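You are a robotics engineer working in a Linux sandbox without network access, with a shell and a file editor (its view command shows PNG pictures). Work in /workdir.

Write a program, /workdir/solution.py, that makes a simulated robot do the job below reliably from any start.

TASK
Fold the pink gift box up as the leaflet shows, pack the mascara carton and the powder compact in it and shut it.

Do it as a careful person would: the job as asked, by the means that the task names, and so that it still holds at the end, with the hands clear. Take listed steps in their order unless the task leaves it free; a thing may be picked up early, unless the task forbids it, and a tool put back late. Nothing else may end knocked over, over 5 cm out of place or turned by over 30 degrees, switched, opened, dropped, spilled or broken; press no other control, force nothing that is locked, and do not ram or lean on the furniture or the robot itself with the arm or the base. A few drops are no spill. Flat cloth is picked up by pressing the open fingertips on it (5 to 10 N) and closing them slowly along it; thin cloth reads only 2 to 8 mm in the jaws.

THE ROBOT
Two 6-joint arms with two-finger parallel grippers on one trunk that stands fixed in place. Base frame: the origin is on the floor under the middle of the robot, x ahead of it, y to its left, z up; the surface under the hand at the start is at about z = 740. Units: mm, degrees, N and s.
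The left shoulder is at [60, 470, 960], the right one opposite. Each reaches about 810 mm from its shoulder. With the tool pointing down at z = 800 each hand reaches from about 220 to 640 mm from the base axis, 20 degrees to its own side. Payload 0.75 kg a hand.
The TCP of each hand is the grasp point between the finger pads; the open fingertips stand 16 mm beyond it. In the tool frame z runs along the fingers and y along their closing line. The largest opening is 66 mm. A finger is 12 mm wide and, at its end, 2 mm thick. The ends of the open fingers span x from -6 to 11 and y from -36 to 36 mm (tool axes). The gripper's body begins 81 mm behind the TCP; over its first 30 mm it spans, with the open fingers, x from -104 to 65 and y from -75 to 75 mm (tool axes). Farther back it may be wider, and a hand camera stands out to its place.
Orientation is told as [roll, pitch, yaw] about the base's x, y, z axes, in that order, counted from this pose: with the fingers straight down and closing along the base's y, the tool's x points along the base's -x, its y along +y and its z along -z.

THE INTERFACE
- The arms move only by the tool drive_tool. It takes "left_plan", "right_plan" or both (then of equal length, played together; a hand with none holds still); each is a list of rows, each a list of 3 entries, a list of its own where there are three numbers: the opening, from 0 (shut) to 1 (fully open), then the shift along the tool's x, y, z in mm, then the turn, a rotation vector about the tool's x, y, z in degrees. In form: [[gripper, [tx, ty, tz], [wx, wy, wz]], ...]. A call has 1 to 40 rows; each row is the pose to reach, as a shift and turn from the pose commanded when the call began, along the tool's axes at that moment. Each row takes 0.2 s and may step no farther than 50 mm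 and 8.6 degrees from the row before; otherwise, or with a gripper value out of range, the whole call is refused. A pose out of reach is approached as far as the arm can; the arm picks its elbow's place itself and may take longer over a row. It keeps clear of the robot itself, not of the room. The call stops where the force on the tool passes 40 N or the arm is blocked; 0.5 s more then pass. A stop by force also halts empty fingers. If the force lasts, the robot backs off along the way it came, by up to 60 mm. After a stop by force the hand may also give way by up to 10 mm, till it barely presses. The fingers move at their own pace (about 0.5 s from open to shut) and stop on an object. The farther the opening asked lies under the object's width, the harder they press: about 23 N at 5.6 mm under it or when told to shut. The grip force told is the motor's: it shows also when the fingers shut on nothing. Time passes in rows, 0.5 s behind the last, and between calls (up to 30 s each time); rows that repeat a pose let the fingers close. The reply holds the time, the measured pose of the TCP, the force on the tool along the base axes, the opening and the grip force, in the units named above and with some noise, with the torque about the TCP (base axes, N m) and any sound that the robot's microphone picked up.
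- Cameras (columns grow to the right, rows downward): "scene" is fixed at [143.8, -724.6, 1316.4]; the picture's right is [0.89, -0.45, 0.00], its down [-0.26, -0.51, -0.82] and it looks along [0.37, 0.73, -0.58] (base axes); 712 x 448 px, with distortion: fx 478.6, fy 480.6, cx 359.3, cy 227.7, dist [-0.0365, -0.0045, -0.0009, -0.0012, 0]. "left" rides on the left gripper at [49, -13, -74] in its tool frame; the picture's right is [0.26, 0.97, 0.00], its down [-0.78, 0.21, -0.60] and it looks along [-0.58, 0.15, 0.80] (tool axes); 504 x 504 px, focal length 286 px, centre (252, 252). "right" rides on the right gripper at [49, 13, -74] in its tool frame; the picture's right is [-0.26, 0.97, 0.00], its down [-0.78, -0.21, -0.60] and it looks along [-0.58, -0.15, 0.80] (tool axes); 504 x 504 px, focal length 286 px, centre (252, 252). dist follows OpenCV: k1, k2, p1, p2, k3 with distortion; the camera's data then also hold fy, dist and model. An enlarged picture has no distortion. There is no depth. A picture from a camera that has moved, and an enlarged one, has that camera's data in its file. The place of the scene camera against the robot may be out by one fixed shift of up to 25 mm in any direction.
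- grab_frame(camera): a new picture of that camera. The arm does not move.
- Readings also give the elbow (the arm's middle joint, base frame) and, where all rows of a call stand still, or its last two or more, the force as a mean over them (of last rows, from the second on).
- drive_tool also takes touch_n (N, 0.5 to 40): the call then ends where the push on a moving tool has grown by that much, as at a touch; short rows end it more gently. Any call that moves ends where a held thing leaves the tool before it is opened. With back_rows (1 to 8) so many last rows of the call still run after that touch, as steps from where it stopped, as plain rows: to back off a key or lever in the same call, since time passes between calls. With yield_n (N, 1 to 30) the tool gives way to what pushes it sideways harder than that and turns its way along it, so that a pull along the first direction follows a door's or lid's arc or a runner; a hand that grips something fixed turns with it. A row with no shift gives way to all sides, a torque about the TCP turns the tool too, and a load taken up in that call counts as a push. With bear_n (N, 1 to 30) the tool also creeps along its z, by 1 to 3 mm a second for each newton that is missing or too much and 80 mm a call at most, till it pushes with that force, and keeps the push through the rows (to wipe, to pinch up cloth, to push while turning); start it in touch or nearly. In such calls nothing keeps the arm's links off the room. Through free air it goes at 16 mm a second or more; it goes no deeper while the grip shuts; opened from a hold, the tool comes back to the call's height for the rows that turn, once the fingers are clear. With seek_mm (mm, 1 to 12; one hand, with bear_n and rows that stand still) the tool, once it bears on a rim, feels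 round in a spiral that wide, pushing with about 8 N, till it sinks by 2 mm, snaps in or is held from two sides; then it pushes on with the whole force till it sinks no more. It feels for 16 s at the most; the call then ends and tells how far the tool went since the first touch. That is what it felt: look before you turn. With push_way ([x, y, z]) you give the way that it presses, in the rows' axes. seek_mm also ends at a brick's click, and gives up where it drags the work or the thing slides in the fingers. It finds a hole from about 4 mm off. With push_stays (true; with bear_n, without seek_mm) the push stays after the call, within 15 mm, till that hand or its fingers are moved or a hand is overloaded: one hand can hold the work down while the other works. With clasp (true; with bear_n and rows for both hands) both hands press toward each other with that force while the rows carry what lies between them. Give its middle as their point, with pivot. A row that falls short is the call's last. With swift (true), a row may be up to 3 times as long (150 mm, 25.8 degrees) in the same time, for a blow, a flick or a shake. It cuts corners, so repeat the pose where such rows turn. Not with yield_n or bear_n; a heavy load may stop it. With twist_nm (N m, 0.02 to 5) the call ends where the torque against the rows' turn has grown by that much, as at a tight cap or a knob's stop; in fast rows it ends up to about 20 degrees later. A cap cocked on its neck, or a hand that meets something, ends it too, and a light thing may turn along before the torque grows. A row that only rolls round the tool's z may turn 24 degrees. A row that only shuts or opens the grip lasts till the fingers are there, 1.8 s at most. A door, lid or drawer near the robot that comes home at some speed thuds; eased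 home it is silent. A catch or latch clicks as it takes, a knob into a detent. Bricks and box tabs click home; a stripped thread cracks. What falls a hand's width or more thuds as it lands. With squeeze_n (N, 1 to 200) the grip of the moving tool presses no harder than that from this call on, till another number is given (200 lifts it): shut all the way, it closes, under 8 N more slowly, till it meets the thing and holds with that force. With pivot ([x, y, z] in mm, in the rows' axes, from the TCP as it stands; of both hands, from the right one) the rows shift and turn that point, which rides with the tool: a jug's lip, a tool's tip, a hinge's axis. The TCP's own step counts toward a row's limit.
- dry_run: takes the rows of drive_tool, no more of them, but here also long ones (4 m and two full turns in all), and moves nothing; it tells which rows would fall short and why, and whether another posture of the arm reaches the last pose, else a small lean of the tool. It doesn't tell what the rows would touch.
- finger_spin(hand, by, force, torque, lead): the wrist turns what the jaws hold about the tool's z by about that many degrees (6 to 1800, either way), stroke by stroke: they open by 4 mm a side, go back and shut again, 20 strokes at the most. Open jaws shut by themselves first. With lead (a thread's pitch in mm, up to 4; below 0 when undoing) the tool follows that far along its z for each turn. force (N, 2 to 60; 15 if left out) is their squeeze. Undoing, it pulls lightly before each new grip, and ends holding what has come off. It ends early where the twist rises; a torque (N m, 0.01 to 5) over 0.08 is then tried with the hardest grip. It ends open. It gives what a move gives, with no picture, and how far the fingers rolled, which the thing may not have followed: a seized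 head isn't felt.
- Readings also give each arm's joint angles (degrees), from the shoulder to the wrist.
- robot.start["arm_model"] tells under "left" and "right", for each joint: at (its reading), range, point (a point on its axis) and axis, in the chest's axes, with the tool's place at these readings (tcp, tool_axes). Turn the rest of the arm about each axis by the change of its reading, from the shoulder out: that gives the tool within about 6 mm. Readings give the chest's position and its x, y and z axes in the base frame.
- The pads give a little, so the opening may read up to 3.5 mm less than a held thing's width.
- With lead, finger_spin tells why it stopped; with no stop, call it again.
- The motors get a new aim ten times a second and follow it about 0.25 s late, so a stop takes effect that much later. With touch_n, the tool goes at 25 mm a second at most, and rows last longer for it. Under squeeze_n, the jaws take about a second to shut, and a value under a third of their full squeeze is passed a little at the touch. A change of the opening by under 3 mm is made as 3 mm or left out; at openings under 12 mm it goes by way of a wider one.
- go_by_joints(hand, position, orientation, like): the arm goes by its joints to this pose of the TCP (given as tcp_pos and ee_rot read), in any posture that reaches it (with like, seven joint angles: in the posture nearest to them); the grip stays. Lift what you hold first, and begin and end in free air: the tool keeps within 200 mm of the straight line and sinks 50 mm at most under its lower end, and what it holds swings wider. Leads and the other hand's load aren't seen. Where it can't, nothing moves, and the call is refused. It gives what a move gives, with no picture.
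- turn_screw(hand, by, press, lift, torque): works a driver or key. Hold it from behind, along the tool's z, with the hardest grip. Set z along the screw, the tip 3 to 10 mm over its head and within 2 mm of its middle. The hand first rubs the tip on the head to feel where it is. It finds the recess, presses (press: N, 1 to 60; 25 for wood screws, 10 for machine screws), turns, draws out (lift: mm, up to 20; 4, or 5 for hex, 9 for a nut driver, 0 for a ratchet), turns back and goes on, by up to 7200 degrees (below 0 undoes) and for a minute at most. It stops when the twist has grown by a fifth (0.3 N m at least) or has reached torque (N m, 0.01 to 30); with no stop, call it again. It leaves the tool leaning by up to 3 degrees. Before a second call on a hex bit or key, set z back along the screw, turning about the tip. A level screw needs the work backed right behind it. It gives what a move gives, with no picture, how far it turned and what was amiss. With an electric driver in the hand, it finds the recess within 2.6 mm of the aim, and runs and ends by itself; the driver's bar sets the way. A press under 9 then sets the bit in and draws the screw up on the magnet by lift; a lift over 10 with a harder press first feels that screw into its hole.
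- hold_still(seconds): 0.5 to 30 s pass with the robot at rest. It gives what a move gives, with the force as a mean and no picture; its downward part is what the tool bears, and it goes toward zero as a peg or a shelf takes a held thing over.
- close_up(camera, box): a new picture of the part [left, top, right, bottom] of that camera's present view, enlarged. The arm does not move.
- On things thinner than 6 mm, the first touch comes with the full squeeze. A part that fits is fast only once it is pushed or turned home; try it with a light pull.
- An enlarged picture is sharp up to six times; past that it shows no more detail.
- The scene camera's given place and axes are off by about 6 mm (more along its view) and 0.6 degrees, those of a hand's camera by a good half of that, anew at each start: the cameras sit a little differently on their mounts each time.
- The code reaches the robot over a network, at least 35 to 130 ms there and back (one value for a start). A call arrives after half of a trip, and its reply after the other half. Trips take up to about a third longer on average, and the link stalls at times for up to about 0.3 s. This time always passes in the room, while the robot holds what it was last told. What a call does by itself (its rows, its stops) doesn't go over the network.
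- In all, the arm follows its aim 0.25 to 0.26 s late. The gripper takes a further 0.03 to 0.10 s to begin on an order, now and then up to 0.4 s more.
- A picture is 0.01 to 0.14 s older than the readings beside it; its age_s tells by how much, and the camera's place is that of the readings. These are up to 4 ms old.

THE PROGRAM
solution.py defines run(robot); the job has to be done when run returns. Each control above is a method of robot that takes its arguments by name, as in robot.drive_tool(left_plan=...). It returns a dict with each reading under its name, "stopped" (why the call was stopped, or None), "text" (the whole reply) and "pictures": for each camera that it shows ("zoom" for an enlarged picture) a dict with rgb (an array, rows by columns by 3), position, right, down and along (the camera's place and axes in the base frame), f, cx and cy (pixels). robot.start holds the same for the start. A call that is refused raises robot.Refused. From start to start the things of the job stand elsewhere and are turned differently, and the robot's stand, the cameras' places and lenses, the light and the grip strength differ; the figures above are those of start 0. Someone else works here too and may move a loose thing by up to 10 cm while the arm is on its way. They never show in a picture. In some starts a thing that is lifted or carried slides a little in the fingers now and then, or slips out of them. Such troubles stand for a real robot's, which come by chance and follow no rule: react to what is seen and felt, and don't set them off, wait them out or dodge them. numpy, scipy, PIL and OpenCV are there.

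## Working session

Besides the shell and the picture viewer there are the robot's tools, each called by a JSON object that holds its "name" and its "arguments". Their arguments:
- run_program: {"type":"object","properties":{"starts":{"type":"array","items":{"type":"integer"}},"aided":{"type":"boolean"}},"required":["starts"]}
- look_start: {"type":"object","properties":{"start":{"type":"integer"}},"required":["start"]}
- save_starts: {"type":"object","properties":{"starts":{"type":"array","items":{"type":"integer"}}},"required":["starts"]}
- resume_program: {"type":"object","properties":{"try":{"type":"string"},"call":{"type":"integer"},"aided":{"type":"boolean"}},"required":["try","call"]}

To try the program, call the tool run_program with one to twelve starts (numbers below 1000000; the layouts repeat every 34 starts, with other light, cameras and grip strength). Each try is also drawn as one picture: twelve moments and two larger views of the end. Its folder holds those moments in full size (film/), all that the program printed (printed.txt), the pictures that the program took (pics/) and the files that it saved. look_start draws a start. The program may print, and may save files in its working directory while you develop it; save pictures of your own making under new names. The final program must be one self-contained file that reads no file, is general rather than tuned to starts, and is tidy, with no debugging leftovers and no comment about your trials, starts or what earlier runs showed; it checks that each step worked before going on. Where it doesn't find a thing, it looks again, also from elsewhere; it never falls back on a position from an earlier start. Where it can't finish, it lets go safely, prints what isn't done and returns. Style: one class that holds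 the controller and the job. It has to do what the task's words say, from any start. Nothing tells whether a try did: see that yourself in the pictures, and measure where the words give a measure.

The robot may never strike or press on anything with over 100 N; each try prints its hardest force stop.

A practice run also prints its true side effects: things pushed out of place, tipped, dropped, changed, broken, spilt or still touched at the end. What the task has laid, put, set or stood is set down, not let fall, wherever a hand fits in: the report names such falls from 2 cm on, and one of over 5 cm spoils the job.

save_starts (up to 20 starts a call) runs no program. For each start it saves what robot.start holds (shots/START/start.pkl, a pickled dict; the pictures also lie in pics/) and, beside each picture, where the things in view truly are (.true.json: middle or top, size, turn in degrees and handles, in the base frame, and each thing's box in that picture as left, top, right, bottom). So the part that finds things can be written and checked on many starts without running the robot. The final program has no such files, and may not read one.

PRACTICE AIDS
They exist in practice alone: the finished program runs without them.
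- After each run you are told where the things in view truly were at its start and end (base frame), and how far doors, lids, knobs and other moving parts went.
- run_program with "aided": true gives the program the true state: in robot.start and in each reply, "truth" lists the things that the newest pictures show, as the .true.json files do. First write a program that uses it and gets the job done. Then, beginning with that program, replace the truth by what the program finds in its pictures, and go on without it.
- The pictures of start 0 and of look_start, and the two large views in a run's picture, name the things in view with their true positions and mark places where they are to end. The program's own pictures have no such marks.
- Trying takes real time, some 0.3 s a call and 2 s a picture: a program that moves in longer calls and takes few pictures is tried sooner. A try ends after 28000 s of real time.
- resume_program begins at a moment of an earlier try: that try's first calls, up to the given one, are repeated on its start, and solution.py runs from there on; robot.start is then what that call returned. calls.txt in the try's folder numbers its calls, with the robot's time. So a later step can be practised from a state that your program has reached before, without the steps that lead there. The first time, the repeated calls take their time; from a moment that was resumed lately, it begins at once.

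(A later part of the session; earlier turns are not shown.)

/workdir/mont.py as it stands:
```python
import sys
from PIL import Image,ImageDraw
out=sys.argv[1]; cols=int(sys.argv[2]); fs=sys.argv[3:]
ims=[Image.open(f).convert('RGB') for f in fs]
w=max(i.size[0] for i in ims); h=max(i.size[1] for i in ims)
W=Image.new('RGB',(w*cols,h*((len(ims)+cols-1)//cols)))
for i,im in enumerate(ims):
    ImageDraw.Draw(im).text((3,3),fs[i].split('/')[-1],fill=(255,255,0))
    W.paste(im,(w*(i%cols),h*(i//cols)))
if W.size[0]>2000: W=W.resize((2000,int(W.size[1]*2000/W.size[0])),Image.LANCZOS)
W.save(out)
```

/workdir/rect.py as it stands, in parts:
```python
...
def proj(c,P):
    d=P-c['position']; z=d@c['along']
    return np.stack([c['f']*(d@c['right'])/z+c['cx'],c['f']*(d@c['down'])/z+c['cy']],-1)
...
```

View /workdir/pics/m.png

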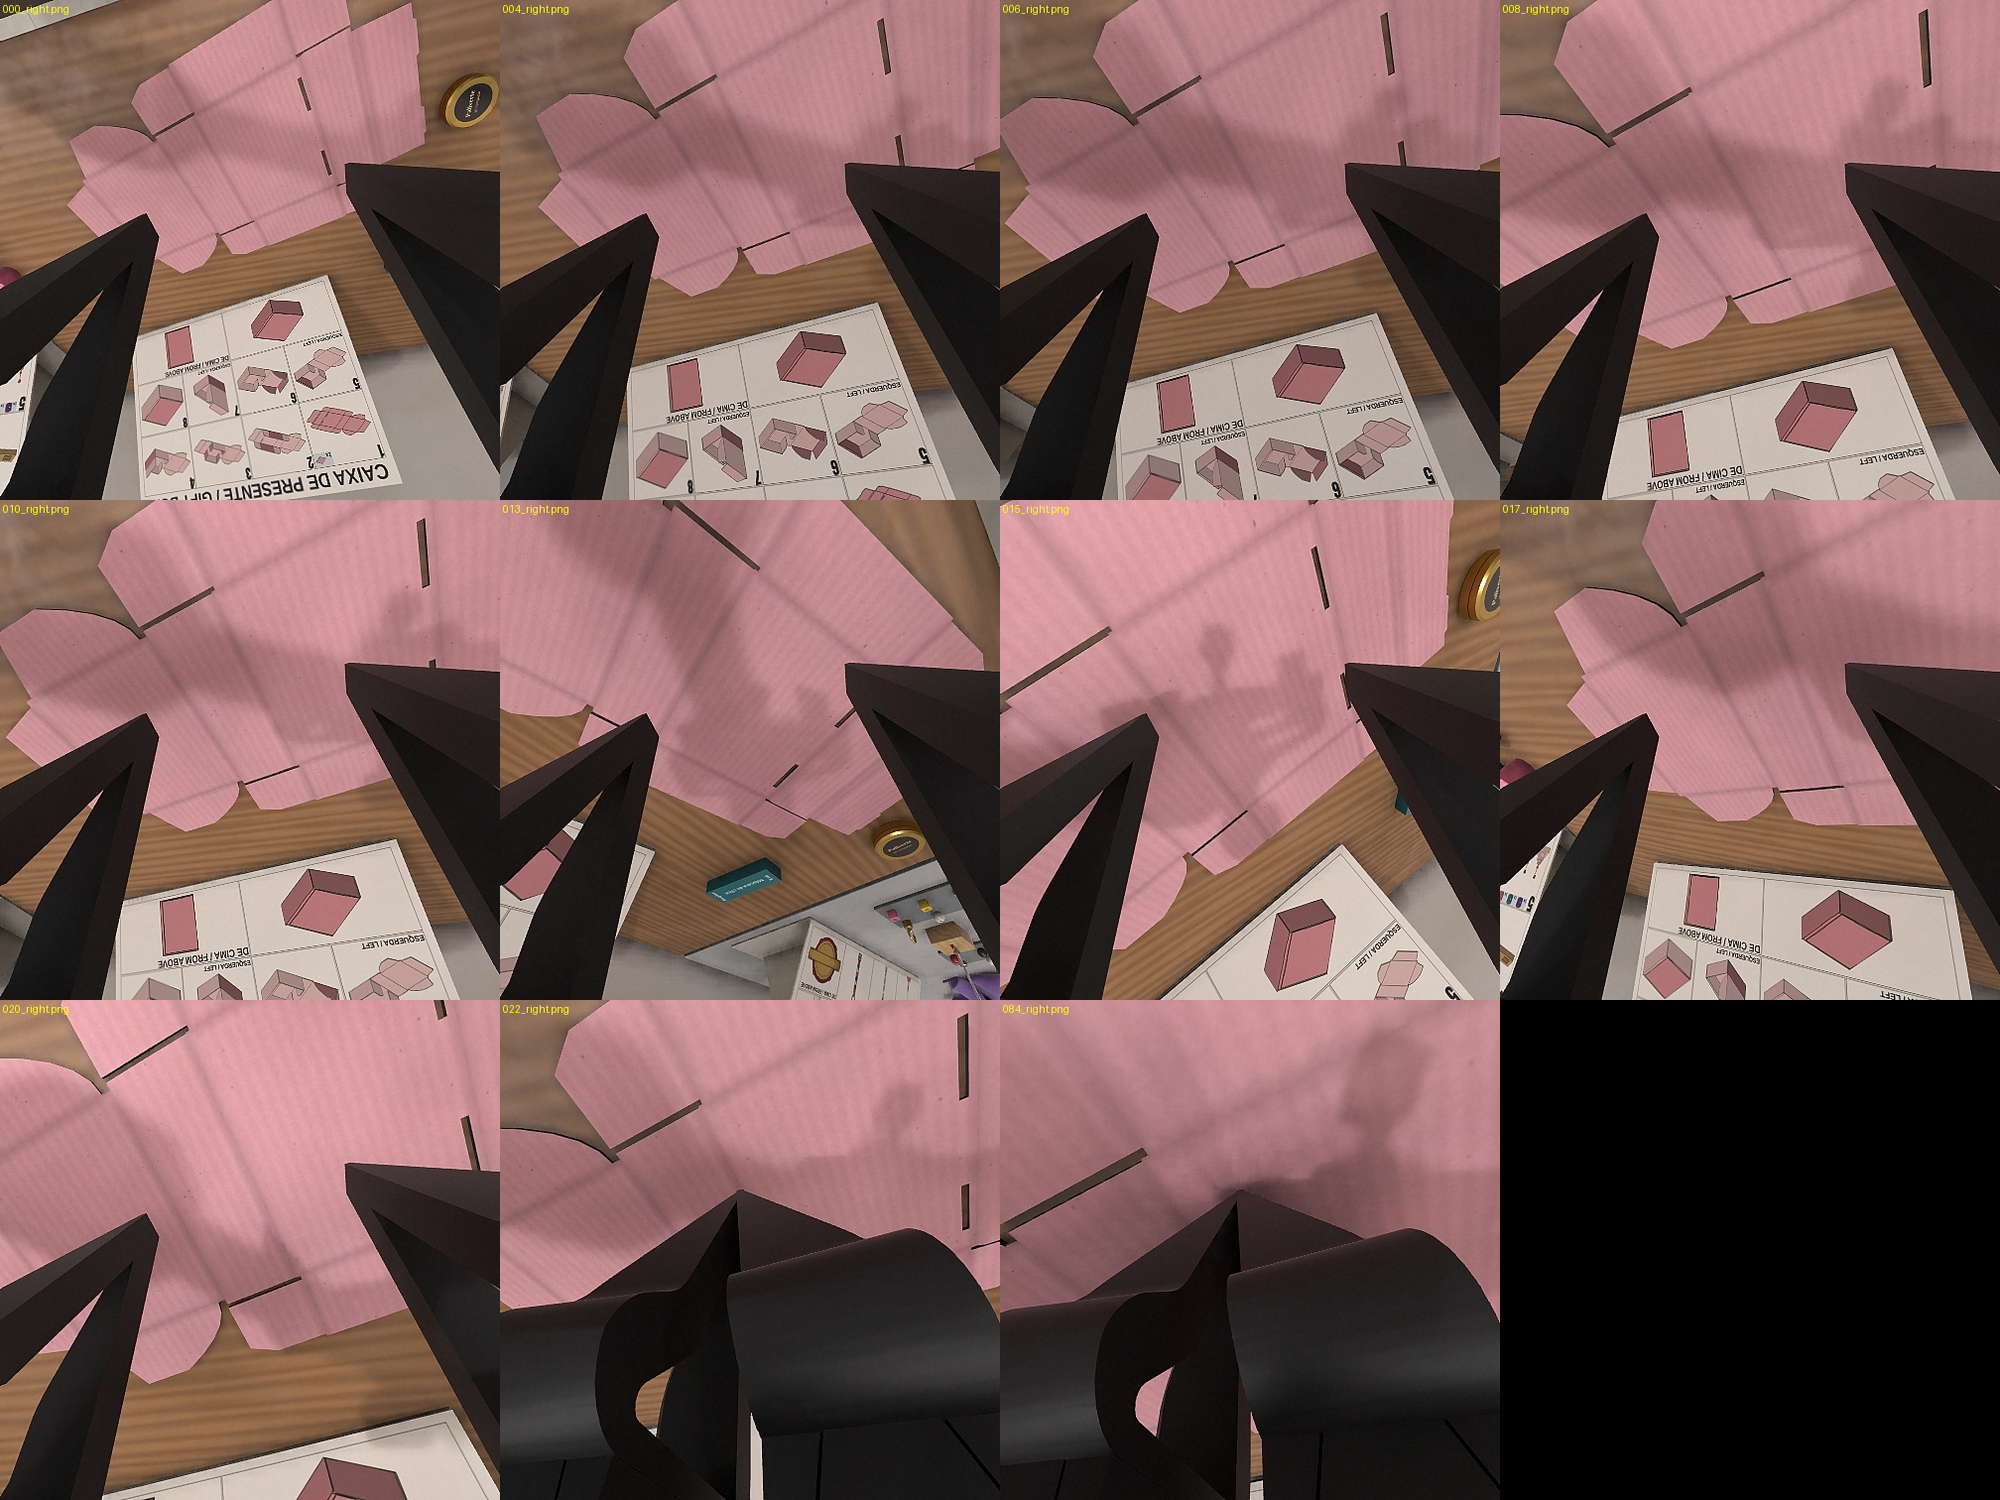

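View /workdir/runs/004_start11/pics/099_zoom.png

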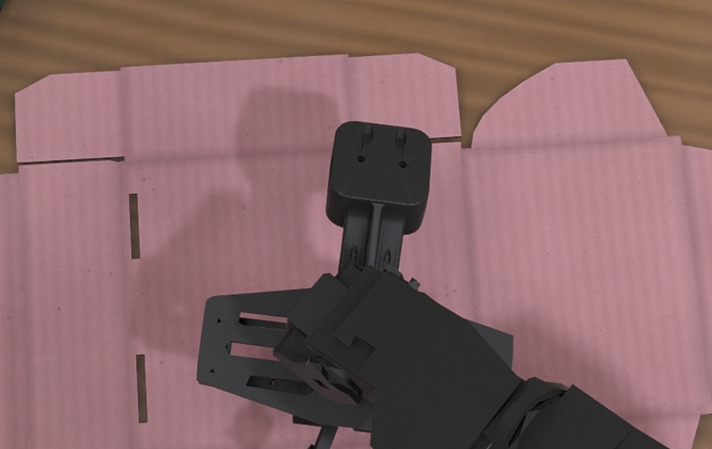

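```bash
mkdir -p /workdir/dev; cd /workdir/dev; cat > kin.py <<'E'
import numpy as np
from scipy.spatial.transform import Rotation as Rot
DOWN=np.diag([-1.,1,-1])
def unit(v):
    v=np.asarray(v,float); return v/np.linalg.norm(v)
def turn(axis,deg): return Rot.from_rotvec(unit(axis)*np.radians(deg)).as_matrix()
def pose(p,R):
    T=np.eye(4); T[:3,:3]=R; T[:3,3]=p; return T
def rpy(a): return Rot.from_euler('xyz',a,degrees=True).as_matrix()@DOWN
def torpy(R): return Rot.from_matrix(R[:3,:3]@DOWN).as_euler('xyz',degrees=True)
def rotvec(R): return np.degrees(Rot.from_matrix(R[:3,:3]).as_rotvec())
def inv(T): return pose(-T[:3,:3].T@T[:3,3],T[:3,:3].T)
def app(T,P): return np.asarray(P,float)@T[:3,:3].T+T[:3,3]
def twist(x): return pose(x[:3],Rot.from_rotvec(np.radians(x[3:6])).as_matrix())
J=[0,1,3,4,5,6]
class Chain:
    def __init__(s,m,chest=(0,0,960.)):
        s.at=np.array(m['at'])[J]; s.range=np.array(m['range'])[J]
        s.point=np.array(m['point'])[J]+chest; s.axis=np.array([unit(m['axis'][j]) for j in J])
        s.tool=pose(np.array(m['tcp'])+chest,Rot.from_matrix(np.array(m['tool_axes']).T).as_matrix())
        s.K=np.array([np.cross(np.eye(3),a) for a in s.axis]); s.K2=s.K@s.K
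    def frames(s,q):
        a=np.radians(np.asarray(q)-s.at)[:,None,None]
        Rs=np.eye(3)+np.sin(a)*s.K+(1-np.cos(a))*s.K2
        R=np.eye(3); t=np.zeros(3); P=np.empty((6,3)); A=np.empty((6,3))
        for j in range(6):
            P[j]=R@s.point[j]+t; A[j]=R@s.axis[j]
            R=R@Rs[j]; t=P[j]-R@s.point[j]
        return pose(t,R)@s.tool,P,A
    def fk(s,q): return s.frames(q)[0]
    def jac(s,q):
        T,P,A=s.frames(q); return T,np.vstack([np.cross(A,T[:3,3]-P).T*np.pi/180,A.T])
    def ik(s,T,q):
        q=np.array(q,float); W=np.array([1,1,1,3,3,3.])
        for _ in range(60):
            F,Jm=s.jac(q); e=np.r_[T[:3,3]-F[:3,3],rotvec(T[:3,:3]@F[:3,:3].T)]*W
            err=np.linalg.norm(e)
            if err<0.02: break
            Jm=Jm*W[:,None]; d=np.linalg.solve(Jm.T@Jm+0.01*np.eye(6),Jm.T@e)
            q=np.clip(q+d/max(1,np.abs(d).max()/20),*s.range.T)
        return q,err
E
cat > vis0.py <<'E'
import json,numpy as np,cv2
from kin import *
from scipy.optimize import least_squares
def load(p):
    c=json.load(open(p+'.json')); c={k:(np.array(v) if isinstance(v,list) else v) for k,v in c.items()}
    c['rgb']=cv2.imread(p+'.png')[:,:,::-1].copy(); return c
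def campose(c):
    return pose(c['position'],Rot.from_matrix(np.array([c['right'],c['down'],c['along']]).T).as_matrix())
def proj(c,T,P):
    d=app(inv(T),P); x=d[...,0]/d[...,2]; y=d[...,1]/d[...,2]
    if 'dist' in c:
        k1,k2,p1,p2,k3=c['dist']; r=x*x+y*y; s=1+k1*r+k2*r*r+k3*r**3
        x,y=x*s+2*p1*x*y+p2*(r+2*x*x),y*s+p1*(r+2*y*y)+2*p2*x*y
    return np.stack([c['f']*x+c['cx']-.5,c.get('fy',c['f'])*y+c['cy']-.5],-1)
HALF=[(0,-181.5),(28.5,-181.5),(30,-184.5),(61,-184.5),(62.5,-181.5),(75.5,-181.5),(78.5,-122),(83,-122),(83,-70),(82,-63.3),(84.5,-63.3),(84.5,-122.7),(124.5,-122.7),(134.5,-103),(134.5,-63.3),(136.5,-63.3),(136.5,63.3),(134.5,63.3),(134.5,103),(124.5,122.7),(84.5,122.7),(84.5,63.3),(81.3,63.3),(81.3,121.5),(77,121.5),(77,127.5),(85,129),(95,135),(105,146),(114,162),(123,178),(123,218.5),(77,236),(77,244.5),(71.5,244.5),(60,290),(0,290)]
OUT=np.array(HALF+[(-u,v) for u,v in HALF[-2:0:-1]])
SLOT=[np.array([(26,-62),(26,-57.5),(63,-57.5),(63,-62)]),np.array([(-63,-62),(-63,-57.5),(-26,-57.5),(-26,-62)])]
def edgepts(step=4):
    P=[];N=[];I=[]
    for pi,poly in enumerate([OUT]+SLOT):
        for i,(a,b) in enumerate(zip(poly,np.roll(poly,-1,0))):
            L=np.linalg.norm(b-a); n=int(L/step)
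            for k in range(n):
                P.append(a+(b-a)*(k+.5)/n); N.append([(b-a)[1]/L,-(b-a)[0]/L]); I.append(pi*100+i)
    P=np.array(P);N=np.array(N)
    return np.c_[P,0*P[:,0]],np.c_[N,0*P[:,0]],np.array(I)
def pinkness(rgb):
    x=cv2.GaussianBlur(rgb.astype(np.float32),(0,0),0.7)
    L=np.log(x+8); return L[...,0]+L[...,2]-2*L[...,1], x.max(2)
def samp(im,uv):
    return cv2.remap(im,uv[...,0].astype(np.float32),uv[...,1].astype(np.float32),cv2.INTER_LINEAR,borderMode=cv2.BORDER_CONSTANT,borderValue=np.nan)
def fit(c,B,T,verbose=False):
    pk,br=pinkness(c['rgb']); P,N,I=edgepts(); P=app(B,P); N=N@B[:3,:3].T
    dark=cv2.morphologyEx((br<60).astype(np.uint8),cv2.MORPH_OPEN,np.ones((9,9))); dark=cv2.dilate(dark,np.ones((7,7)))
    pk=pk.copy(); pk[dark>0]=np.nan
    for rad in (35,25,15,10,6,4,3,3):
        uv=proj(c,T,P); t=proj(c,T,P+np.cross(N,[0,0,1]))-uv; n=np.c_[t[:,1],-t[:,0]]; n/=np.linalg.norm(n,axis=1)[:,None]
        n*=np.sign(((proj(c,T,P+N)-uv)*n).sum(1))[:,None]
        s=np.arange(-rad-1,rad+1.01,.25); pr=samp(pk,uv[:,None]+n[:,None]*s[None,:,None])
        g=np.nan_to_num(pr[:,:-8]-pr[:,8:]); s=s[4:-4]; k=(g*np.exp(-.5*(s/rad)**2)).argmax(1) if rad>5 else g.argmax(1)
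        ok=(g[np.arange(len(k)),k]>0.15)&(app(inv(T),P)[:,2]>20); tgt=uv+n*s[k][:,None]
        f=lambda x:((proj(c,T@twist(x),P[ok])-tgt[ok])*n[ok]).sum(1)
        r=least_squares(f,np.zeros(6),loss='cauchy',f_scale=rad/6); T=T@twist(r.x)
    return T,ok,r.fun,I[ok]
def draw(c,B,T,name):
    im=cv2.resize(c['rgb'][:,:,::-1],None,fx=2,fy=2); P,N,I=edgepts(2); P=app(B,P); P=P[app(inv(T),P)[:,2]>20]
    for u,v in proj(c,T,P): cv2.circle(im,(int(2*u+1),int(2*v+1)),1,(0,255,0),-1)
    cv2.imwrite(name,im)
E
cat > a1.py <<'E'
from vis0 import *
import pickle,glob
np.set_printoptions(precision=2,suppress=True,linewidth=200)
log=pickle.load(open('../runs/004_start11/log.pkl','rb'))[1::2]
st=pickle.load(open('../shots/11/start.pkl','rb')); ch=Chain(st['arm_model']['right'])
B=pose([367,6.7,743],turn([0,0,1],-168.2))
for f,r in zip(sorted(glob.glob('../runs/004_start11/pics/0*_right.png')),[st]+log):
    c=load(f[:-4]); T0=campose(c); T,ok,res,I=fit(c,B,T0)
    H=pose(r['right_tcp_pos'],rpy(r['right_ee_rot'])); M=inv(H)@T0; Ht=T@inv(M); q=np.array(r['right_joint angles'])[J]
    F=ch.fk(q)
    print(f[-13:],ok.sum(),np.median(abs(res)).round(2),'dp',Ht[:3,3]-H[:3,3],'dr',rotvec(Ht[:3,:3]@H[:3,:3].T),'dq',ch.ik(Ht,q)[0]-q,'fk',F[:3,3]-H[:3,3],M[:3,3])
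    draw(c,B,T,f'../pics/f{f[-13:-10]}.png')
E
python3 a1.py; cd ..; python3 mont.py pics/m.png 4 pics/f0*.png
```

```text
000_right.png 280 0.26 dp [ 3.3   6.34 -7.27] dr [ 2.51 -1.19  1.11] dq [-0.05 -1.25  3.56  0.03 -5.07 -1.09] fk [-0.2   0.1  -0.13] [ 48.82  12.27 -74.14]
004_right.png 227 0.5 dp [ 1.44  8.04 -8.08] dr [ 2.11 -1.81  1.55] dq [ 0.51 -0.04  1.71 -0.44 -4.28 -0.91] fk [-0.19  0.33  0.5 ] [ 49.35  11.93 -73.94]
006_right.png 225 0.45 dp [ 2.02  8.67 -6.6 ] dr [ 2.18 -1.62  1.57] dq [ 0.43  0.16  1.   -0.19 -3.92 -1.13] fk [-0.09 -0.16 -0.39] [ 49.05  11.69 -72.69]
008_right.png 179 0.5 dp [ 2.33  9.87 -5.96] dr [ 1.99 -1.36  1.46] dq [ 0.42  0.7  -0.01 -0.08 -3.14 -1.06] fk [-0.16 -0.11 -0.21] [ 49.45  12.29 -73.89]
010_right.png 217 0.47 dp [ 2.22  8.93 -6.37] dr [ 2.2  -1.46  1.61] dq [ 0.37  0.43  0.64 -0.07 -3.62 -1.18] fk [-0.04  0.06  0.67] [ 49.19  11.88 -74.49]
013_right.png 196 0.27 dp [-3.18 13.78 -8.21] dr [ 1.41 -2.14  1.28] dq [ 1.64  0.91 -0.01 -1.11 -3.29  0.77] fk [-0.   -0.55 -0.19] [ 49.31  12.17 -74.14]
015_right.png 179 0.3 dp [ 2.59  8.63 -5.88] dr [ 0.88 -3.03  0.92] dq [ 1.07  1.04 -0.15  0.4  -3.61 -1.89] fk [-0.35 -0.18 -0.36] [ 49.15  12.02 -73.95]
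017_right.png 198 0.48 dp [  0.51   7.52 -10.04] dr [ 2.23 -1.38  1.68] dq [ 0.52 -0.12  1.7  -0.45 -4.33 -0.27] fk [-0.32  0.03 -0.22] [ 49.06  12.42 -74.19]
020_right.png 149 0.39 dp [ -1.14   6.09 -12.02] dr [ 1.73 -2.37  0.51] dq [ 0.75 -1.29  4.32 -0.56 -5.8  -1.18] fk [ 0.11 -0.3   0.02] [ 48.8   12.12 -74.18]
022_right.png 103 0.89 dp [ 1.27 10.6  -6.46] dr [ 1.86 -1.53  1.94] dq [ 0.63  0.77 -0.22 -0.3  -3.03 -1.16] fk [-0.56 -0.3  -0.62] [ 49.98  11.52 -73.88]
084_right.png 0 nan dp [ 48.84 -57.47  16.62] dr [ 23.49 -77.11  10.86] dq [   6.38    7.05   39.14 -140.76   22.32  118.5 ] fk [ 0.18 -0.17  0.11] [ 49.38  12.19 -73.89]
numpy/_core/fromnumeric.py:3860: RuntimeWarning: Mean of empty slice.
  return _methods._mean(a, axis=axis, dtype=dtype,
numpy/_core/_methods.py:144: RuntimeWarning: invalid value encountered in scalar divide
  ret = ret.dtype.type(ret / rcount)
```

View /workdir/pics/m.png

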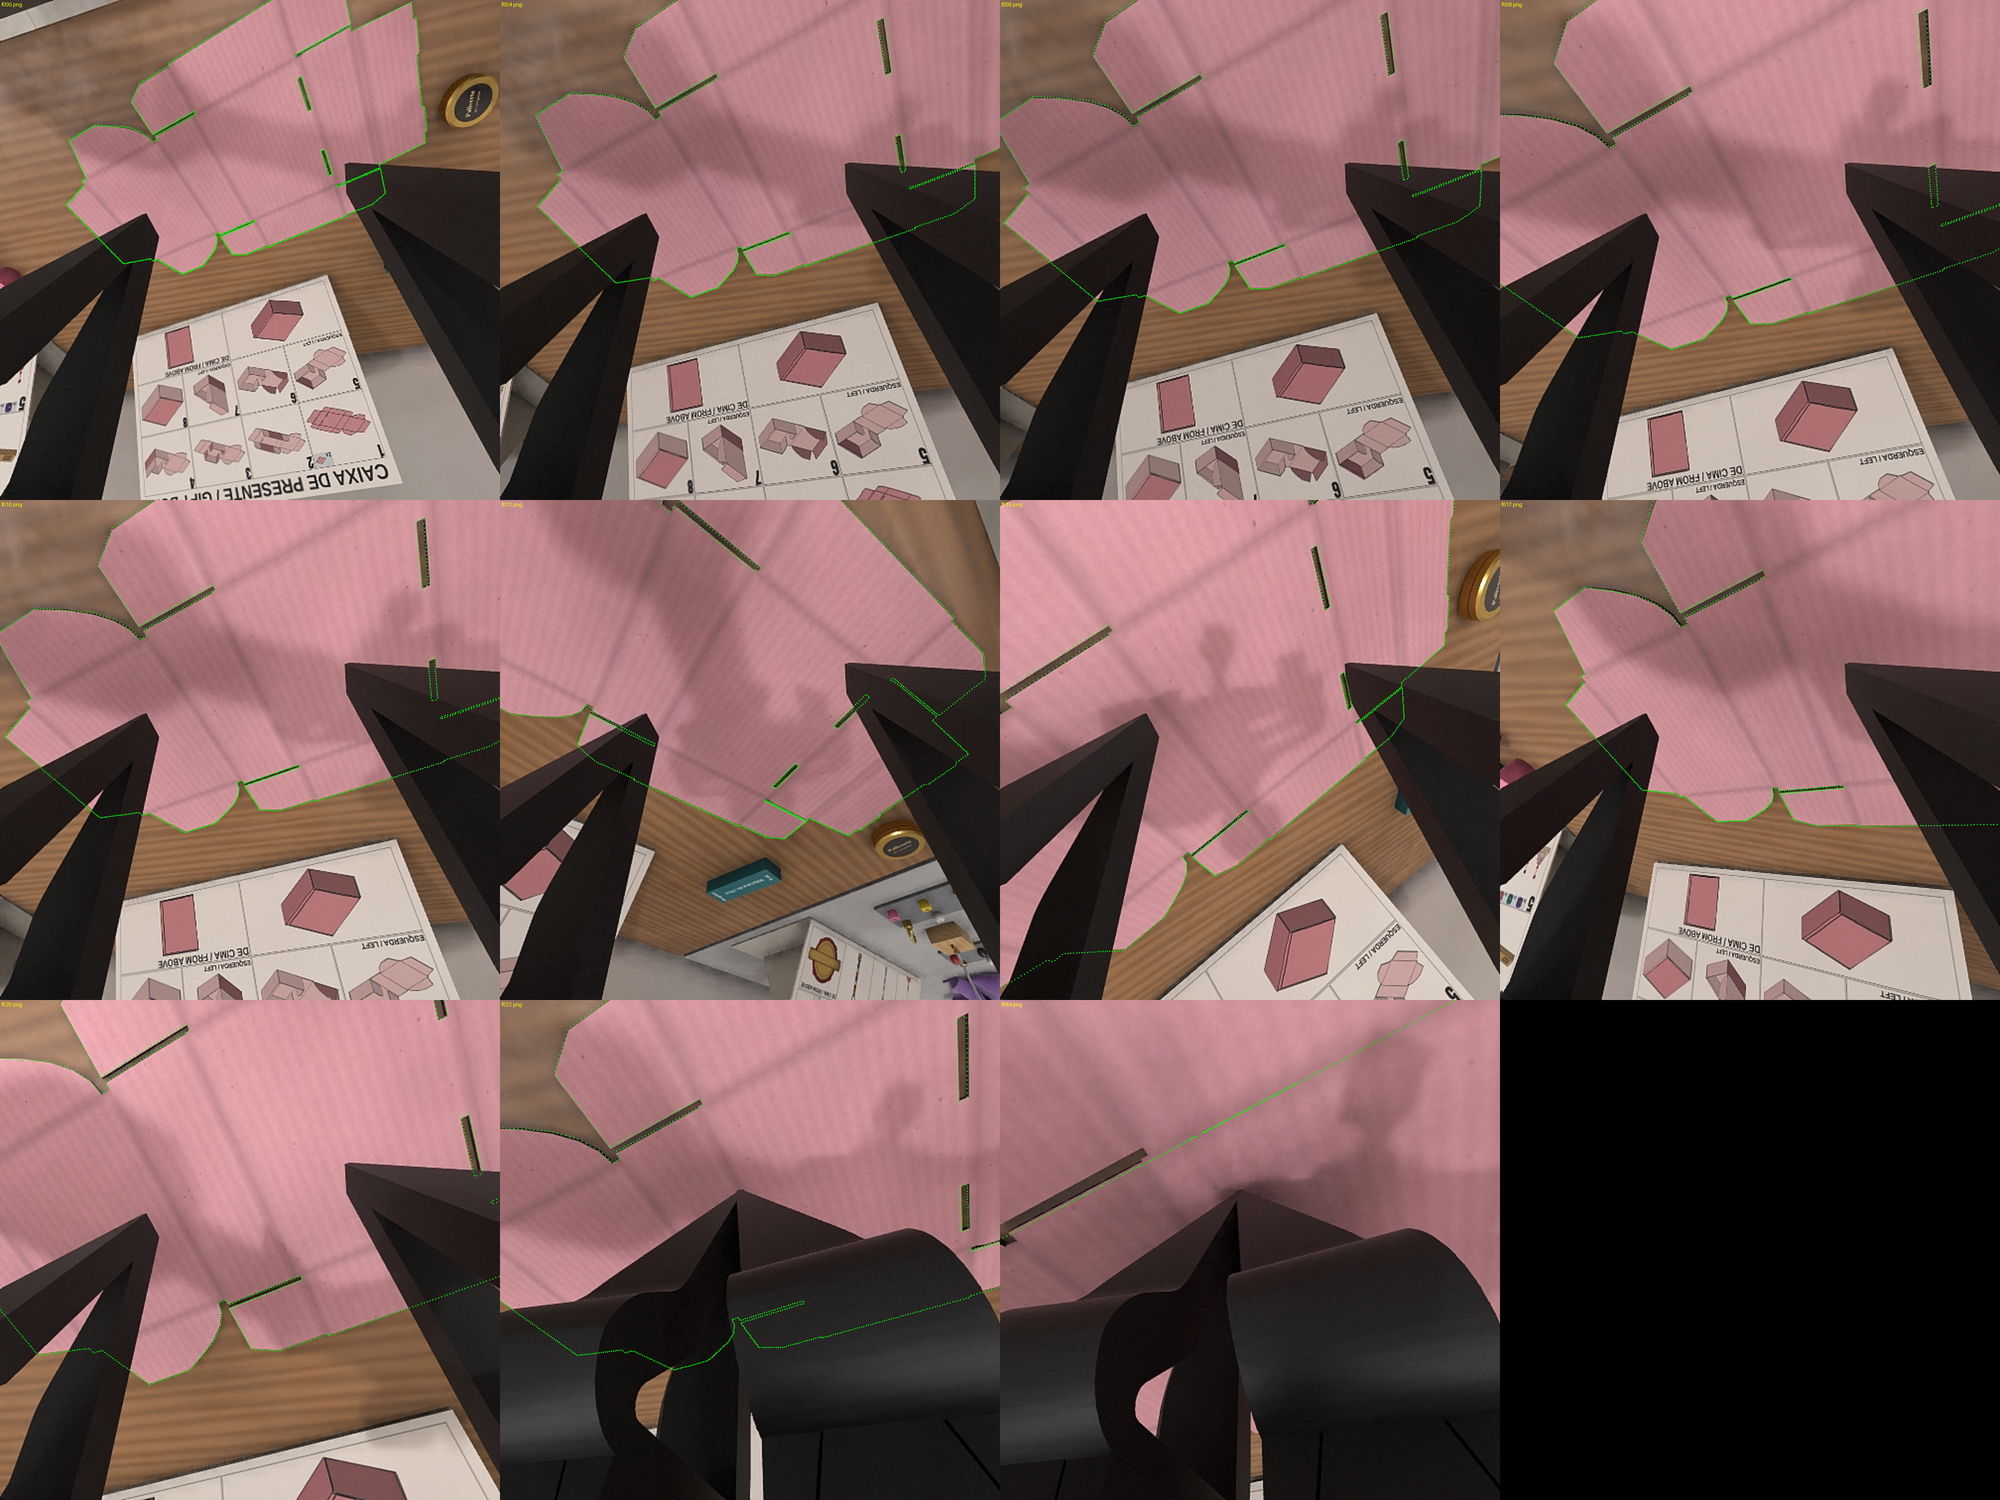

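```bash
cd /workdir; cat > solution.py <<'E'
import json,os,pickle,numpy as np,sys
sys.path.insert(0,'/workdir/dev')
from kin import *
np.set_printoptions(precision=2,suppress=True,linewidth=200)
def run(robot):
    st=last=robot.start; log=[]
    ch={h:Chain(st['arm_model'][h]) for h in ('left','right')}
    box=[t for t in st['truth'] if t['name']=='pink gift box'][0]; c=np.array(box['centre'])
    cmd={}
    def sync(h,T):
        nonlocal last
        last=robot.go_by_joints(hand=h,position=list(T[:3,3]),orientation=list(torpy(T))); cmd[h]=T
        print(last['text'] if not log else '')
        log.append((h,cmd[h],{k:v for k,v in last.items() if k!='pictures'},None))
    def go(h,T,g=1,pic=False,**kw):
        nonlocal last
        D=inv(cmd[h])@T; d=D[:3,3]; w=rotvec(D)
        n=int(max(np.linalg.norm(d)/25,np.linalg.norm(w)/6))+1
        rows=[[g,list(d*k/n),list(w*k/n)] for k in range(1,n+1)]
        last=robot.drive_tool(**{h+'_plan':rows+rows[-1:]},**kw); cmd[h]=T
        p=robot.grab_frame(camera=h)['pictures'][h] if pic else None
        log.append((h,T,{k:v for k,v in last.items() if k!='pictures'},p))
        if last['stopped']: print(last['stopped'])
    rng=np.random.default_rng(1)
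    home={h:pose([300,s*380,1000],rpy([0,0,0])) for h,s in (('left',1),('right',-1))}
    for h in home: sync(h,home[h])
    for h,s in (('left',1),('right',-1)):
        n=0
        while n<22:
            p=c+[rng.uniform(-90,30),rng.uniform(-120,120),rng.uniform(90,190)]
            a=[-s*rng.uniform(-10,45),rng.uniform(-25,30),rng.uniform(-90,90)]
            R=turn([1,0,0],a[0])@turn([0,1,0],a[1])@turn([0,0,1],a[2])@DOWN
            T=pose(p,R); q,e=ch[h].ik(T,ch[h].at)
            cam=app(T,[49,0,-74]); look=R@[-.3,0,.95]; hit=cam+look*(743-cam[2])/look[2]
            if e>0.1 or q[2]<25 or abs(q[4])<20 or np.linalg.norm(hit-c)>110 or app(T,[-104,0,-90])[0]>480 or app(T,[0,0,-200])[0]<230: continue
            n+=1; go(h,T,pic=True)
        go(h,home[h])
    go('left',pose([330,110,930],rpy([0,0,-90])))
    for g in (1,0):
      for yaw in (0,90,-90):
        go('right',pose([330,-130,900],rpy([0,0,yaw])),g=g)
        go('left',pose([330,90,860],turn([1,0,0],-50)@rpy([0,0,-90])),pic=True)
    pickle.dump(log,open('log.pkl','wb'))
E
```

```text
(no output)
```

{"name": "run_program", "arguments": {"starts": [11,14,31], "aided": true}}

```text
start 11: the program ran to its end; ended at 202 s after 111 calls; force stops 0; side effects: none; picture: runs/005_start11/film.png
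truly, at the start (base frame, mm): pink gift box middle [367.0, 7.0, 741.0], turned -168.0 degrees; mascara carton middle [564.0, 183.0, 749.0], turned -96.0 degrees; pink gift box inside top [367.0, 6.0, 743.0], turned -168.0 degrees; powder compact middle [363.0, 240.0, 749.0], turned -178.0 degrees; yellow square bead middle [406.0, 410.0, 752.0], turned -90.0 degrees; pink square bead middle [456.0, 410.0, 752.0], turned -90.0 degrees; charm ring middle [456.0, 460.0, 762.0], turned -90.0 degrees; white round bead middle [406.0, 460.0, 753.0], turned -90.0 degrees; gold flat bead middle [356.0, 410.0, 750.0], turned -90.0 degrees; teal round bead middle [356.0, 460.0, 753.0], turned -90.0 degrees; charm pin middle [426.0, 560.0, 813.0], turned -90.0 degrees; pink gift box right side middle [260.0, -15.0, 741.0], turned to -0.0 degrees (shut 90.0, open 0.0); pink gift box right back ear middle [279.0, -106.0, 741.0], turned to 0.0 degrees (shut 90.0, open 0.0); pink gift box right front ear middle [241.0, 76.0, 741.0], turned to -0.0 degrees (shut 90.0, open 0.0); pink gift box back wall middle [386.0, -85.0, 741.0], turned to -0.0 degrees (shut 90.0, open 0.0); pink gift box front wall middle [348.0, 100.0, 741.0], turned to -0.0 degrees (shut 90.0, open 0.0)
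truly, at the end (base frame, mm): pink gift box middle [367.0, 7.0, 741.0], turned -168.0 degrees; mascara carton middle [564.0, 183.0, 749.0], turned -96.0 degrees; pink gift box inside top [367.0, 6.0, 743.0], turned -168.0 degrees; powder compact middle [363.0, 240.0, 749.0], turned -178.0 degrees; pink gift box front wall middle [348.0, 100.0, 741.0], turned to -0.0 degrees (shut 90.0, open 0.0); pink gift box wall top middle [341.0, 130.0, 741.0], turned to -0.0 degrees (shut 90.0, open 0.0); pink gift box inner wall middle [335.0, 160.0, 741.0], turned to -0.0 degrees (shut 90.0, open 0.0); pink gift box right front ear middle [241.0, 76.0, 741.0], turned to -0.0 degrees (shut 90.0, open 0.0); pink gift box right back ear middle [279.0, -106.0, 741.0], turned to 0.0 degrees (shut 90.0, open 0.0); pink gift box back wall middle [386.0, -85.0, 741.0], turned to -0.0 degrees (shut 90.0, open 0.0); pink gift box right lid wing middle [310.0, -195.0, 741.0], turned to 0.0 degrees (shut 90.0, open 0.0); pink gift box right side middle [260.0, -15.0, 741.0], turned to -0.0 degrees (shut 90.0, open 0.0); pink gift box left front ear middle [455.0, 120.0, 741.0], turned to -0.0 degrees (shut 90.0, open 0.0); pink gift box lid middle [405.0, -172.0, 741.0], turned to -0.0 degrees (shut 90.0, open 0.0); pink gift box left side middle [474.0, 30.0, 741.0], turned to -0.0 degrees (shut 90.0, open 0.0); pink gift box lid flap middle [422.0, -254.0, 741.0], turned to 0.0 degrees (shut 90.0, open 0.0)
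truly, parts that move: pink gift box right side turns from 90 (shut) to 0 (open) degrees: -0 at the start, -0 to -0 on the way, -0 at the end; pink gift box right back ear turns from 90 (shut) to 0 (open) degrees: 0 at the start, 0 to 0 on the way, 0 at the end; pink gift box right front ear turns from 90 (shut) to 0 (open) degrees: -0 at the start, -0 to -0 on the way, -0 at the end; pink gift box back wall turns from 90 (shut) to 0 (open) degrees: -0 at the start, -0 to -0 on the way, -0 at the end; pink gift box front wall turns from 90 (shut) to 0 (open) degrees: -0 at the start, -0 to -0 on the way, -0 at the end; pink gift box lid flap turns from 90 (shut) to 0 (open) degrees: 0 at the start, 0 to 0 on the way, 0 at the end; pink gift box wall top turns from 90 (shut) to 0 (open) degrees: -0 at the start, -0 to -0 on the way, -0 at the end; pink gift box inner wall turns from 90 (shut) to 0 (open) degrees: -0 at the start, -0 to -0 on the way, -0 at the end
t: 1.3
left_tcp_pos: [301.7, 380.6, 995.0]
left_ee_rot: [0.4, 1.1, 0.1]
left_contact_force: [6.7, -0.7, 1.7]
left_torque: [0.03, 0.04, -0.03]
left_width: 66.1
left_gripper_force: 0.0
left_joint angles: [20.4, -16.8, 0.0, 120.3, 0.0, 77.8, 20.5]
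left_elbow: [32.0, 479.8, 1264.0]
right_tcp_pos: [289.5, -20.5, 1042.0]
right_ee_rot: [-0.8, 0.3, 0.0]
right_contact_force: [-2.3, -5.0, -2.9]
right_torque: [0.18, -0.05, -0.01]
right_width: 66.1
right_gripper_force: 0.1
right_joint angles: [63.0, 33.4, 0.0, 44.3, -0.1, 103.2, 62.9]
right_elbow: [158.1, -278.9, 1177.8]
chest position: [-0.0, -0.1, 960.0]
chest axes: [[1.0, 0.0, 0.0], [0.0, 1.0, 0.0], [0.0, 0.0, 1.0]]

start 14: the program ran to its end; ended at 200 s after 111 calls; force stops 0; side effects: none; picture: runs/005_start14/film.png
truly, at the start (base frame, mm): pink gift box middle [423.0, -15.0, 741.0], turned 178.0 degrees; mascara carton middle [563.0, 203.0, 749.0], turned 37.0 degrees; pink gift box inside top [423.0, -17.0, 743.0], turned 178.0 degrees; powder compact middle [384.0, 243.0, 749.0], turned 50.0 degrees; pink gift box inner wall middle [427.0, 140.0, 741.0], turned to -0.0 degrees (shut 90.0, open 0.0); pink gift box wall top middle [426.0, 110.0, 741.0], turned to -0.0 degrees (shut 90.0, open 0.0); pink gift box right front ear middle [316.0, 80.0, 741.0], turned to -0.0 degrees (shut 90.0, open 0.0); pink gift box right side middle [313.0, -12.0, 741.0], turned to -0.0 degrees (shut 90.0, open 0.0); pink gift box front wall middle [425.0, 79.0, 741.0], turned to -0.0 degrees (shut 90.0, open 0.0); pink gift box right back ear middle [311.0, -105.0, 741.0], turned to 0.0 degrees (shut 90.0, open 0.0); gold flat bead middle [356.0, 410.0, 750.0], turned -90.0 degrees; yellow square bead middle [406.0, 410.0, 752.0], turned -90.0 degrees; pink gift box back wall middle [420.0, -110.0, 741.0], turned to -0.0 degrees (shut 90.0, open 0.0); pink gift box right lid wing middle [320.0, -199.0, 741.0], turned to 0.0 degrees (shut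 90.0, open 0.0); pink gift box left front ear middle [534.0, 74.0, 741.0], turned to -0.0 degrees (shut 90.0, open 0.0); teal round bead middle [356.0, 460.0, 753.0], turned -90.0 degrees
truly, at the end (base frame, mm): pink gift box middle [423.0, -15.0, 741.0], turned 178.0 degrees; mascara carton middle [563.0, 203.0, 749.0], turned 37.0 degrees; pink gift box inside top [423.0, -17.0, 743.0], turned 178.0 degrees; powder compact middle [384.0, 243.0, 749.0], turned 50.0 degrees; pink gift box right front ear middle [316.0, 80.0, 741.0], turned to -0.0 degrees (shut 90.0, open 0.0); pink gift box wall top middle [426.0, 110.0, 741.0], turned to -0.0 degrees (shut 90.0, open 0.0); pink gift box front wall middle [425.0, 79.0, 741.0], turned to -0.0 degrees (shut 90.0, open 0.0); pink gift box inner wall middle [427.0, 140.0, 741.0], turned to -0.0 degrees (shut 90.0, open 0.0); pink gift box right back ear middle [311.0, -105.0, 741.0], turned to 0.0 degrees (shut 90.0, open 0.0); pink gift box right lid wing middle [320.0, -199.0, 741.0], turned to 0.0 degrees (shut 90.0, open 0.0); pink gift box right side middle [313.0, -12.0, 741.0], turned to -0.0 degrees (shut 90.0, open 0.0); pink gift box back wall middle [420.0, -110.0, 741.0], turned to -0.0 degrees (shut 90.0, open 0.0); pink gift box lid middle [417.0, -199.0, 741.0], turned to -0.0 degrees (shut 90.0, open 0.0); pink gift box left front ear middle [534.0, 74.0, 741.0], turned to -0.0 degrees (shut 90.0, open 0.0); pink gift box lid flap middle [415.0, -283.0, 741.0], turned to 0.0 degrees (shut 90.0, open 0.0); pink gift box left lid wing middle [514.0, -205.0, 741.0], turned to 0.0 degrees (shut 90.0, open 0.0)
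truly, parts that move: pink gift box inner wall turns from 90 (shut) to 0 (open) degrees: -0 at the start, -0 to -0 on the way, -0 at the end; pink gift box wall top turns from 90 (shut) to 0 (open) degrees: -0 at the start, -0 to -0 on the way, -0 at the end; pink gift box right front ear turns from 90 (shut) to 0 (open) degrees: -0 at the start, -0 to -0 on the way, -0 at the end; pink gift box right side turns from 90 (shut) to 0 (open) degrees: -0 at the start, -0 to -0 on the way, -0 at the end; pink gift box front wall turns from 90 (shut) to 0 (open) degrees: -0 at the start, -0 to -0 on the way, -0 at the end; pink gift box right back ear turns from 90 (shut) to 0 (open) degrees: 0 at the start, 0 to 0 on the way, 0 at the end; pink gift box back wall turns from 90 (shut) to 0 (open) degrees: -0 at the start, -0 to -0 on the way, -0 at the end; pink gift box right lid wing turns from 90 (shut) to 0 (open) degrees: 0 at the start, 0 to 0 on the way, 0 at the end
t: 1.5
left_tcp_pos: [302.2, 377.6, 994.5]
left_ee_rot: [0.4, 1.0, 0.2]
left_contact_force: [6.5, -3.1, 0.5]
left_torque: [-0.12, -0.18, 0.0]
left_width: 66.0
left_gripper_force: 0.0
left_joint angles: [20.9, -16.6, 0.0, 120.2, 0.0, 77.5, 21.0]
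left_elbow: [32.9, 479.8, 1264.9]
right_tcp_pos: [285.4, -49.9, 1011.7]
right_ee_rot: [-0.9, 0.4, 0.0]
right_contact_force: [-2.6, -5.1, -2.2]
right_torque: [0.16, -0.1, 0.03]
right_width: 66.0
right_gripper_force: 0.0
right_joint angles: [61.8, 24.9, 0.0, 64.3, 0.0, 91.8, 61.7]
right_elbow: [145.1, -310.9, 1207.1]
chest position: [0.0, 0.1, 959.8]
chest axes: [[1.0, 0.0001, 0.0], [-0.0001, 1.0, 0.0], [0.0, 0.0, 1.0]]

start 31: the program ran to its end; ended at 191 s after 111 calls; force stops 0; side effects: none; picture: runs/005_start31/film.png
truly, at the start (base frame, mm): pink gift box middle [386.0, -6.0, 741.0], turned -179.0 degrees; mascara carton middle [551.0, 197.0, 749.0], turned 11.0 degrees; pink gift box inside top [386.0, -8.0, 743.0], turned -179.0 degrees; powder compact middle [409.0, 224.0, 749.0], turned 161.0 degrees; pink gift box inner wall middle [383.0, 149.0, 741.0], turned to -0.0 degrees (shut 90.0, open 0.0); pink gift box wall top middle [383.0, 119.0, 741.0], turned to -0.0 degrees (shut 90.0, open 0.0); pink gift box front wall middle [384.0, 88.0, 741.0], turned to -0.0 degrees (shut 90.0, open 0.0); pink gift box back wall middle [388.0, -100.0, 741.0], turned to -0.0 degrees (shut 90.0, open 0.0); pink gift box right side middle [277.0, -8.0, 741.0], turned to -0.0 degrees (shut 90.0, open 0.0); pink gift box right back ear middle [279.0, -101.0, 741.0], turned to 0.0 degrees (shut 90.0, open 0.0); pink gift box right front ear middle [275.0, 84.0, 741.0], turned to -0.0 degrees (shut 90.0, open 0.0); pink gift box left front ear middle [493.0, 89.0, 741.0], turned to -0.0 degrees (shut 90.0, open 0.0); pink gift box lid middle [390.0, -189.0, 741.0], turned to -0.0 degrees (shut 90.0, open 0.0); pink gift box left side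 middle [495.0, -4.0, 741.0], turned to -0.0 degrees (shut 90.0, open 0.0); pink gift box left back ear middle [497.0, -96.0, 741.0], turned to 0.0 degrees (shut 90.0, open 0.0); pink gift box right lid wing middle [292.0, -194.0, 741.0], turned to 0.0 degrees (shut 90.0, open 0.0)
truly, at the end (base frame, mm): pink gift box middle [386.0, -6.0, 741.0], turned -179.0 degrees; mascara carton middle [551.0, 197.0, 749.0], turned 11.0 degrees; pink gift box inside top [386.0, -8.0, 743.0], turned -179.0 degrees; powder compact middle [409.0, 224.0, 749.0], turned 161.0 degrees; pink gift box right front ear middle [275.0, 84.0, 741.0], turned to -0.0 degrees (shut 90.0, open 0.0); pink gift box front wall middle [384.0, 88.0, 741.0], turned to -0.0 degrees (shut 90.0, open 0.0); pink gift box wall top middle [383.0, 119.0, 741.0], turned to -0.0 degrees (shut 90.0, open 0.0); pink gift box inner wall middle [383.0, 149.0, 741.0], turned to -0.0 degrees (shut 90.0, open 0.0); pink gift box right side middle [277.0, -8.0, 741.0], turned to -0.0 degrees (shut 90.0, open 0.0); pink gift box right back ear middle [279.0, -101.0, 741.0], turned to 0.0 degrees (shut 90.0, open 0.0); pink gift box back wall middle [388.0, -100.0, 741.0], turned to -0.0 degrees (shut 90.0, open 0.0); pink gift box right lid wing middle [292.0, -194.0, 741.0], turned to 0.0 degrees (shut 90.0, open 0.0); pink gift box lid middle [390.0, -189.0, 741.0], turned to -0.0 degrees (shut 90.0, open 0.0); pink gift box left front ear middle [493.0, 89.0, 741.0], turned to -0.0 degrees (shut 90.0, open 0.0); pink gift box lid flap middle [391.0, -274.0, 741.0], turned to 0.0 degrees (shut 90.0, open 0.0); pink gift box left side middle [495.0, -4.0, 741.0], turned to -0.0 degrees (shut 90.0, open 0.0)
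truly, parts that move: pink gift box inner wall turns from 90 (shut) to 0 (open) degrees: -0 at the start, -0 to -0 on the way, -0 at the end; pink gift box wall top turns from 90 (shut) to 0 (open) degrees: -0 at the start, -0 to -0 on the way, -0 at the end; pink gift box front wall turns from 90 (shut) to 0 (open) degrees: -0 at the start, -0 to -0 on the way, -0 at the end; pink gift box back wall turns from 90 (shut) to 0 (open) degrees: -0 at the start, -0 to -0 on the way, -0 at the end; pink gift box right side turns from 90 (shut) to 0 (open) degrees: -0 at the start, -0 to -0 on the way, -0 at the end; pink gift box right back ear turns from 90 (shut) to 0 (open) degrees: 0 at the start, 0 to 0 on the way, 0 at the end; pink gift box right front ear turns from 90 (shut) to 0 (open) degrees: -0 at the start, -0 to -0 on the way, -0 at the end; pink gift box left front ear turns from 90 (shut) to 0 (open) degrees: -0 at the start, -0 to -0 on the way, -0 at the end
t: 1.4
left_tcp_pos: [300.9, 378.2, 994.1]
left_ee_rot: [0.5, 1.1, 0.0]
left_contact_force: [5.1, -2.3, 1.4]
left_torque: [0.03, 0.15, 0.01]
left_width: 65.9
left_gripper_force: 0.1
left_joint angles: [20.9, -16.8, 0.0, 120.4, 0.0, 77.6, 20.8]
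left_elbow: [31.9, 481.0, 1264.1]
right_tcp_pos: [351.3, -44.9, 1029.5]
right_ee_rot: [-0.8, 0.6, 0.1]
right_contact_force: [-3.3, -5.3, -2.4]
right_torque: [0.06, -0.08, 0.02]
right_width: 65.9
right_gripper_force: 0.0
right_joint angles: [55.5, 36.3, 0.0, 41.6, 0.0, 103.1, 55.4]
right_elbow: [188.1, -284.0, 1167.3]
chest position: [-0.1, 0.1, 959.9]
chest axes: [[1.0, 0.0001, 0.0], [-0.0001, 1.0, 0.0], [0.0, 0.0, 1.0]]
```

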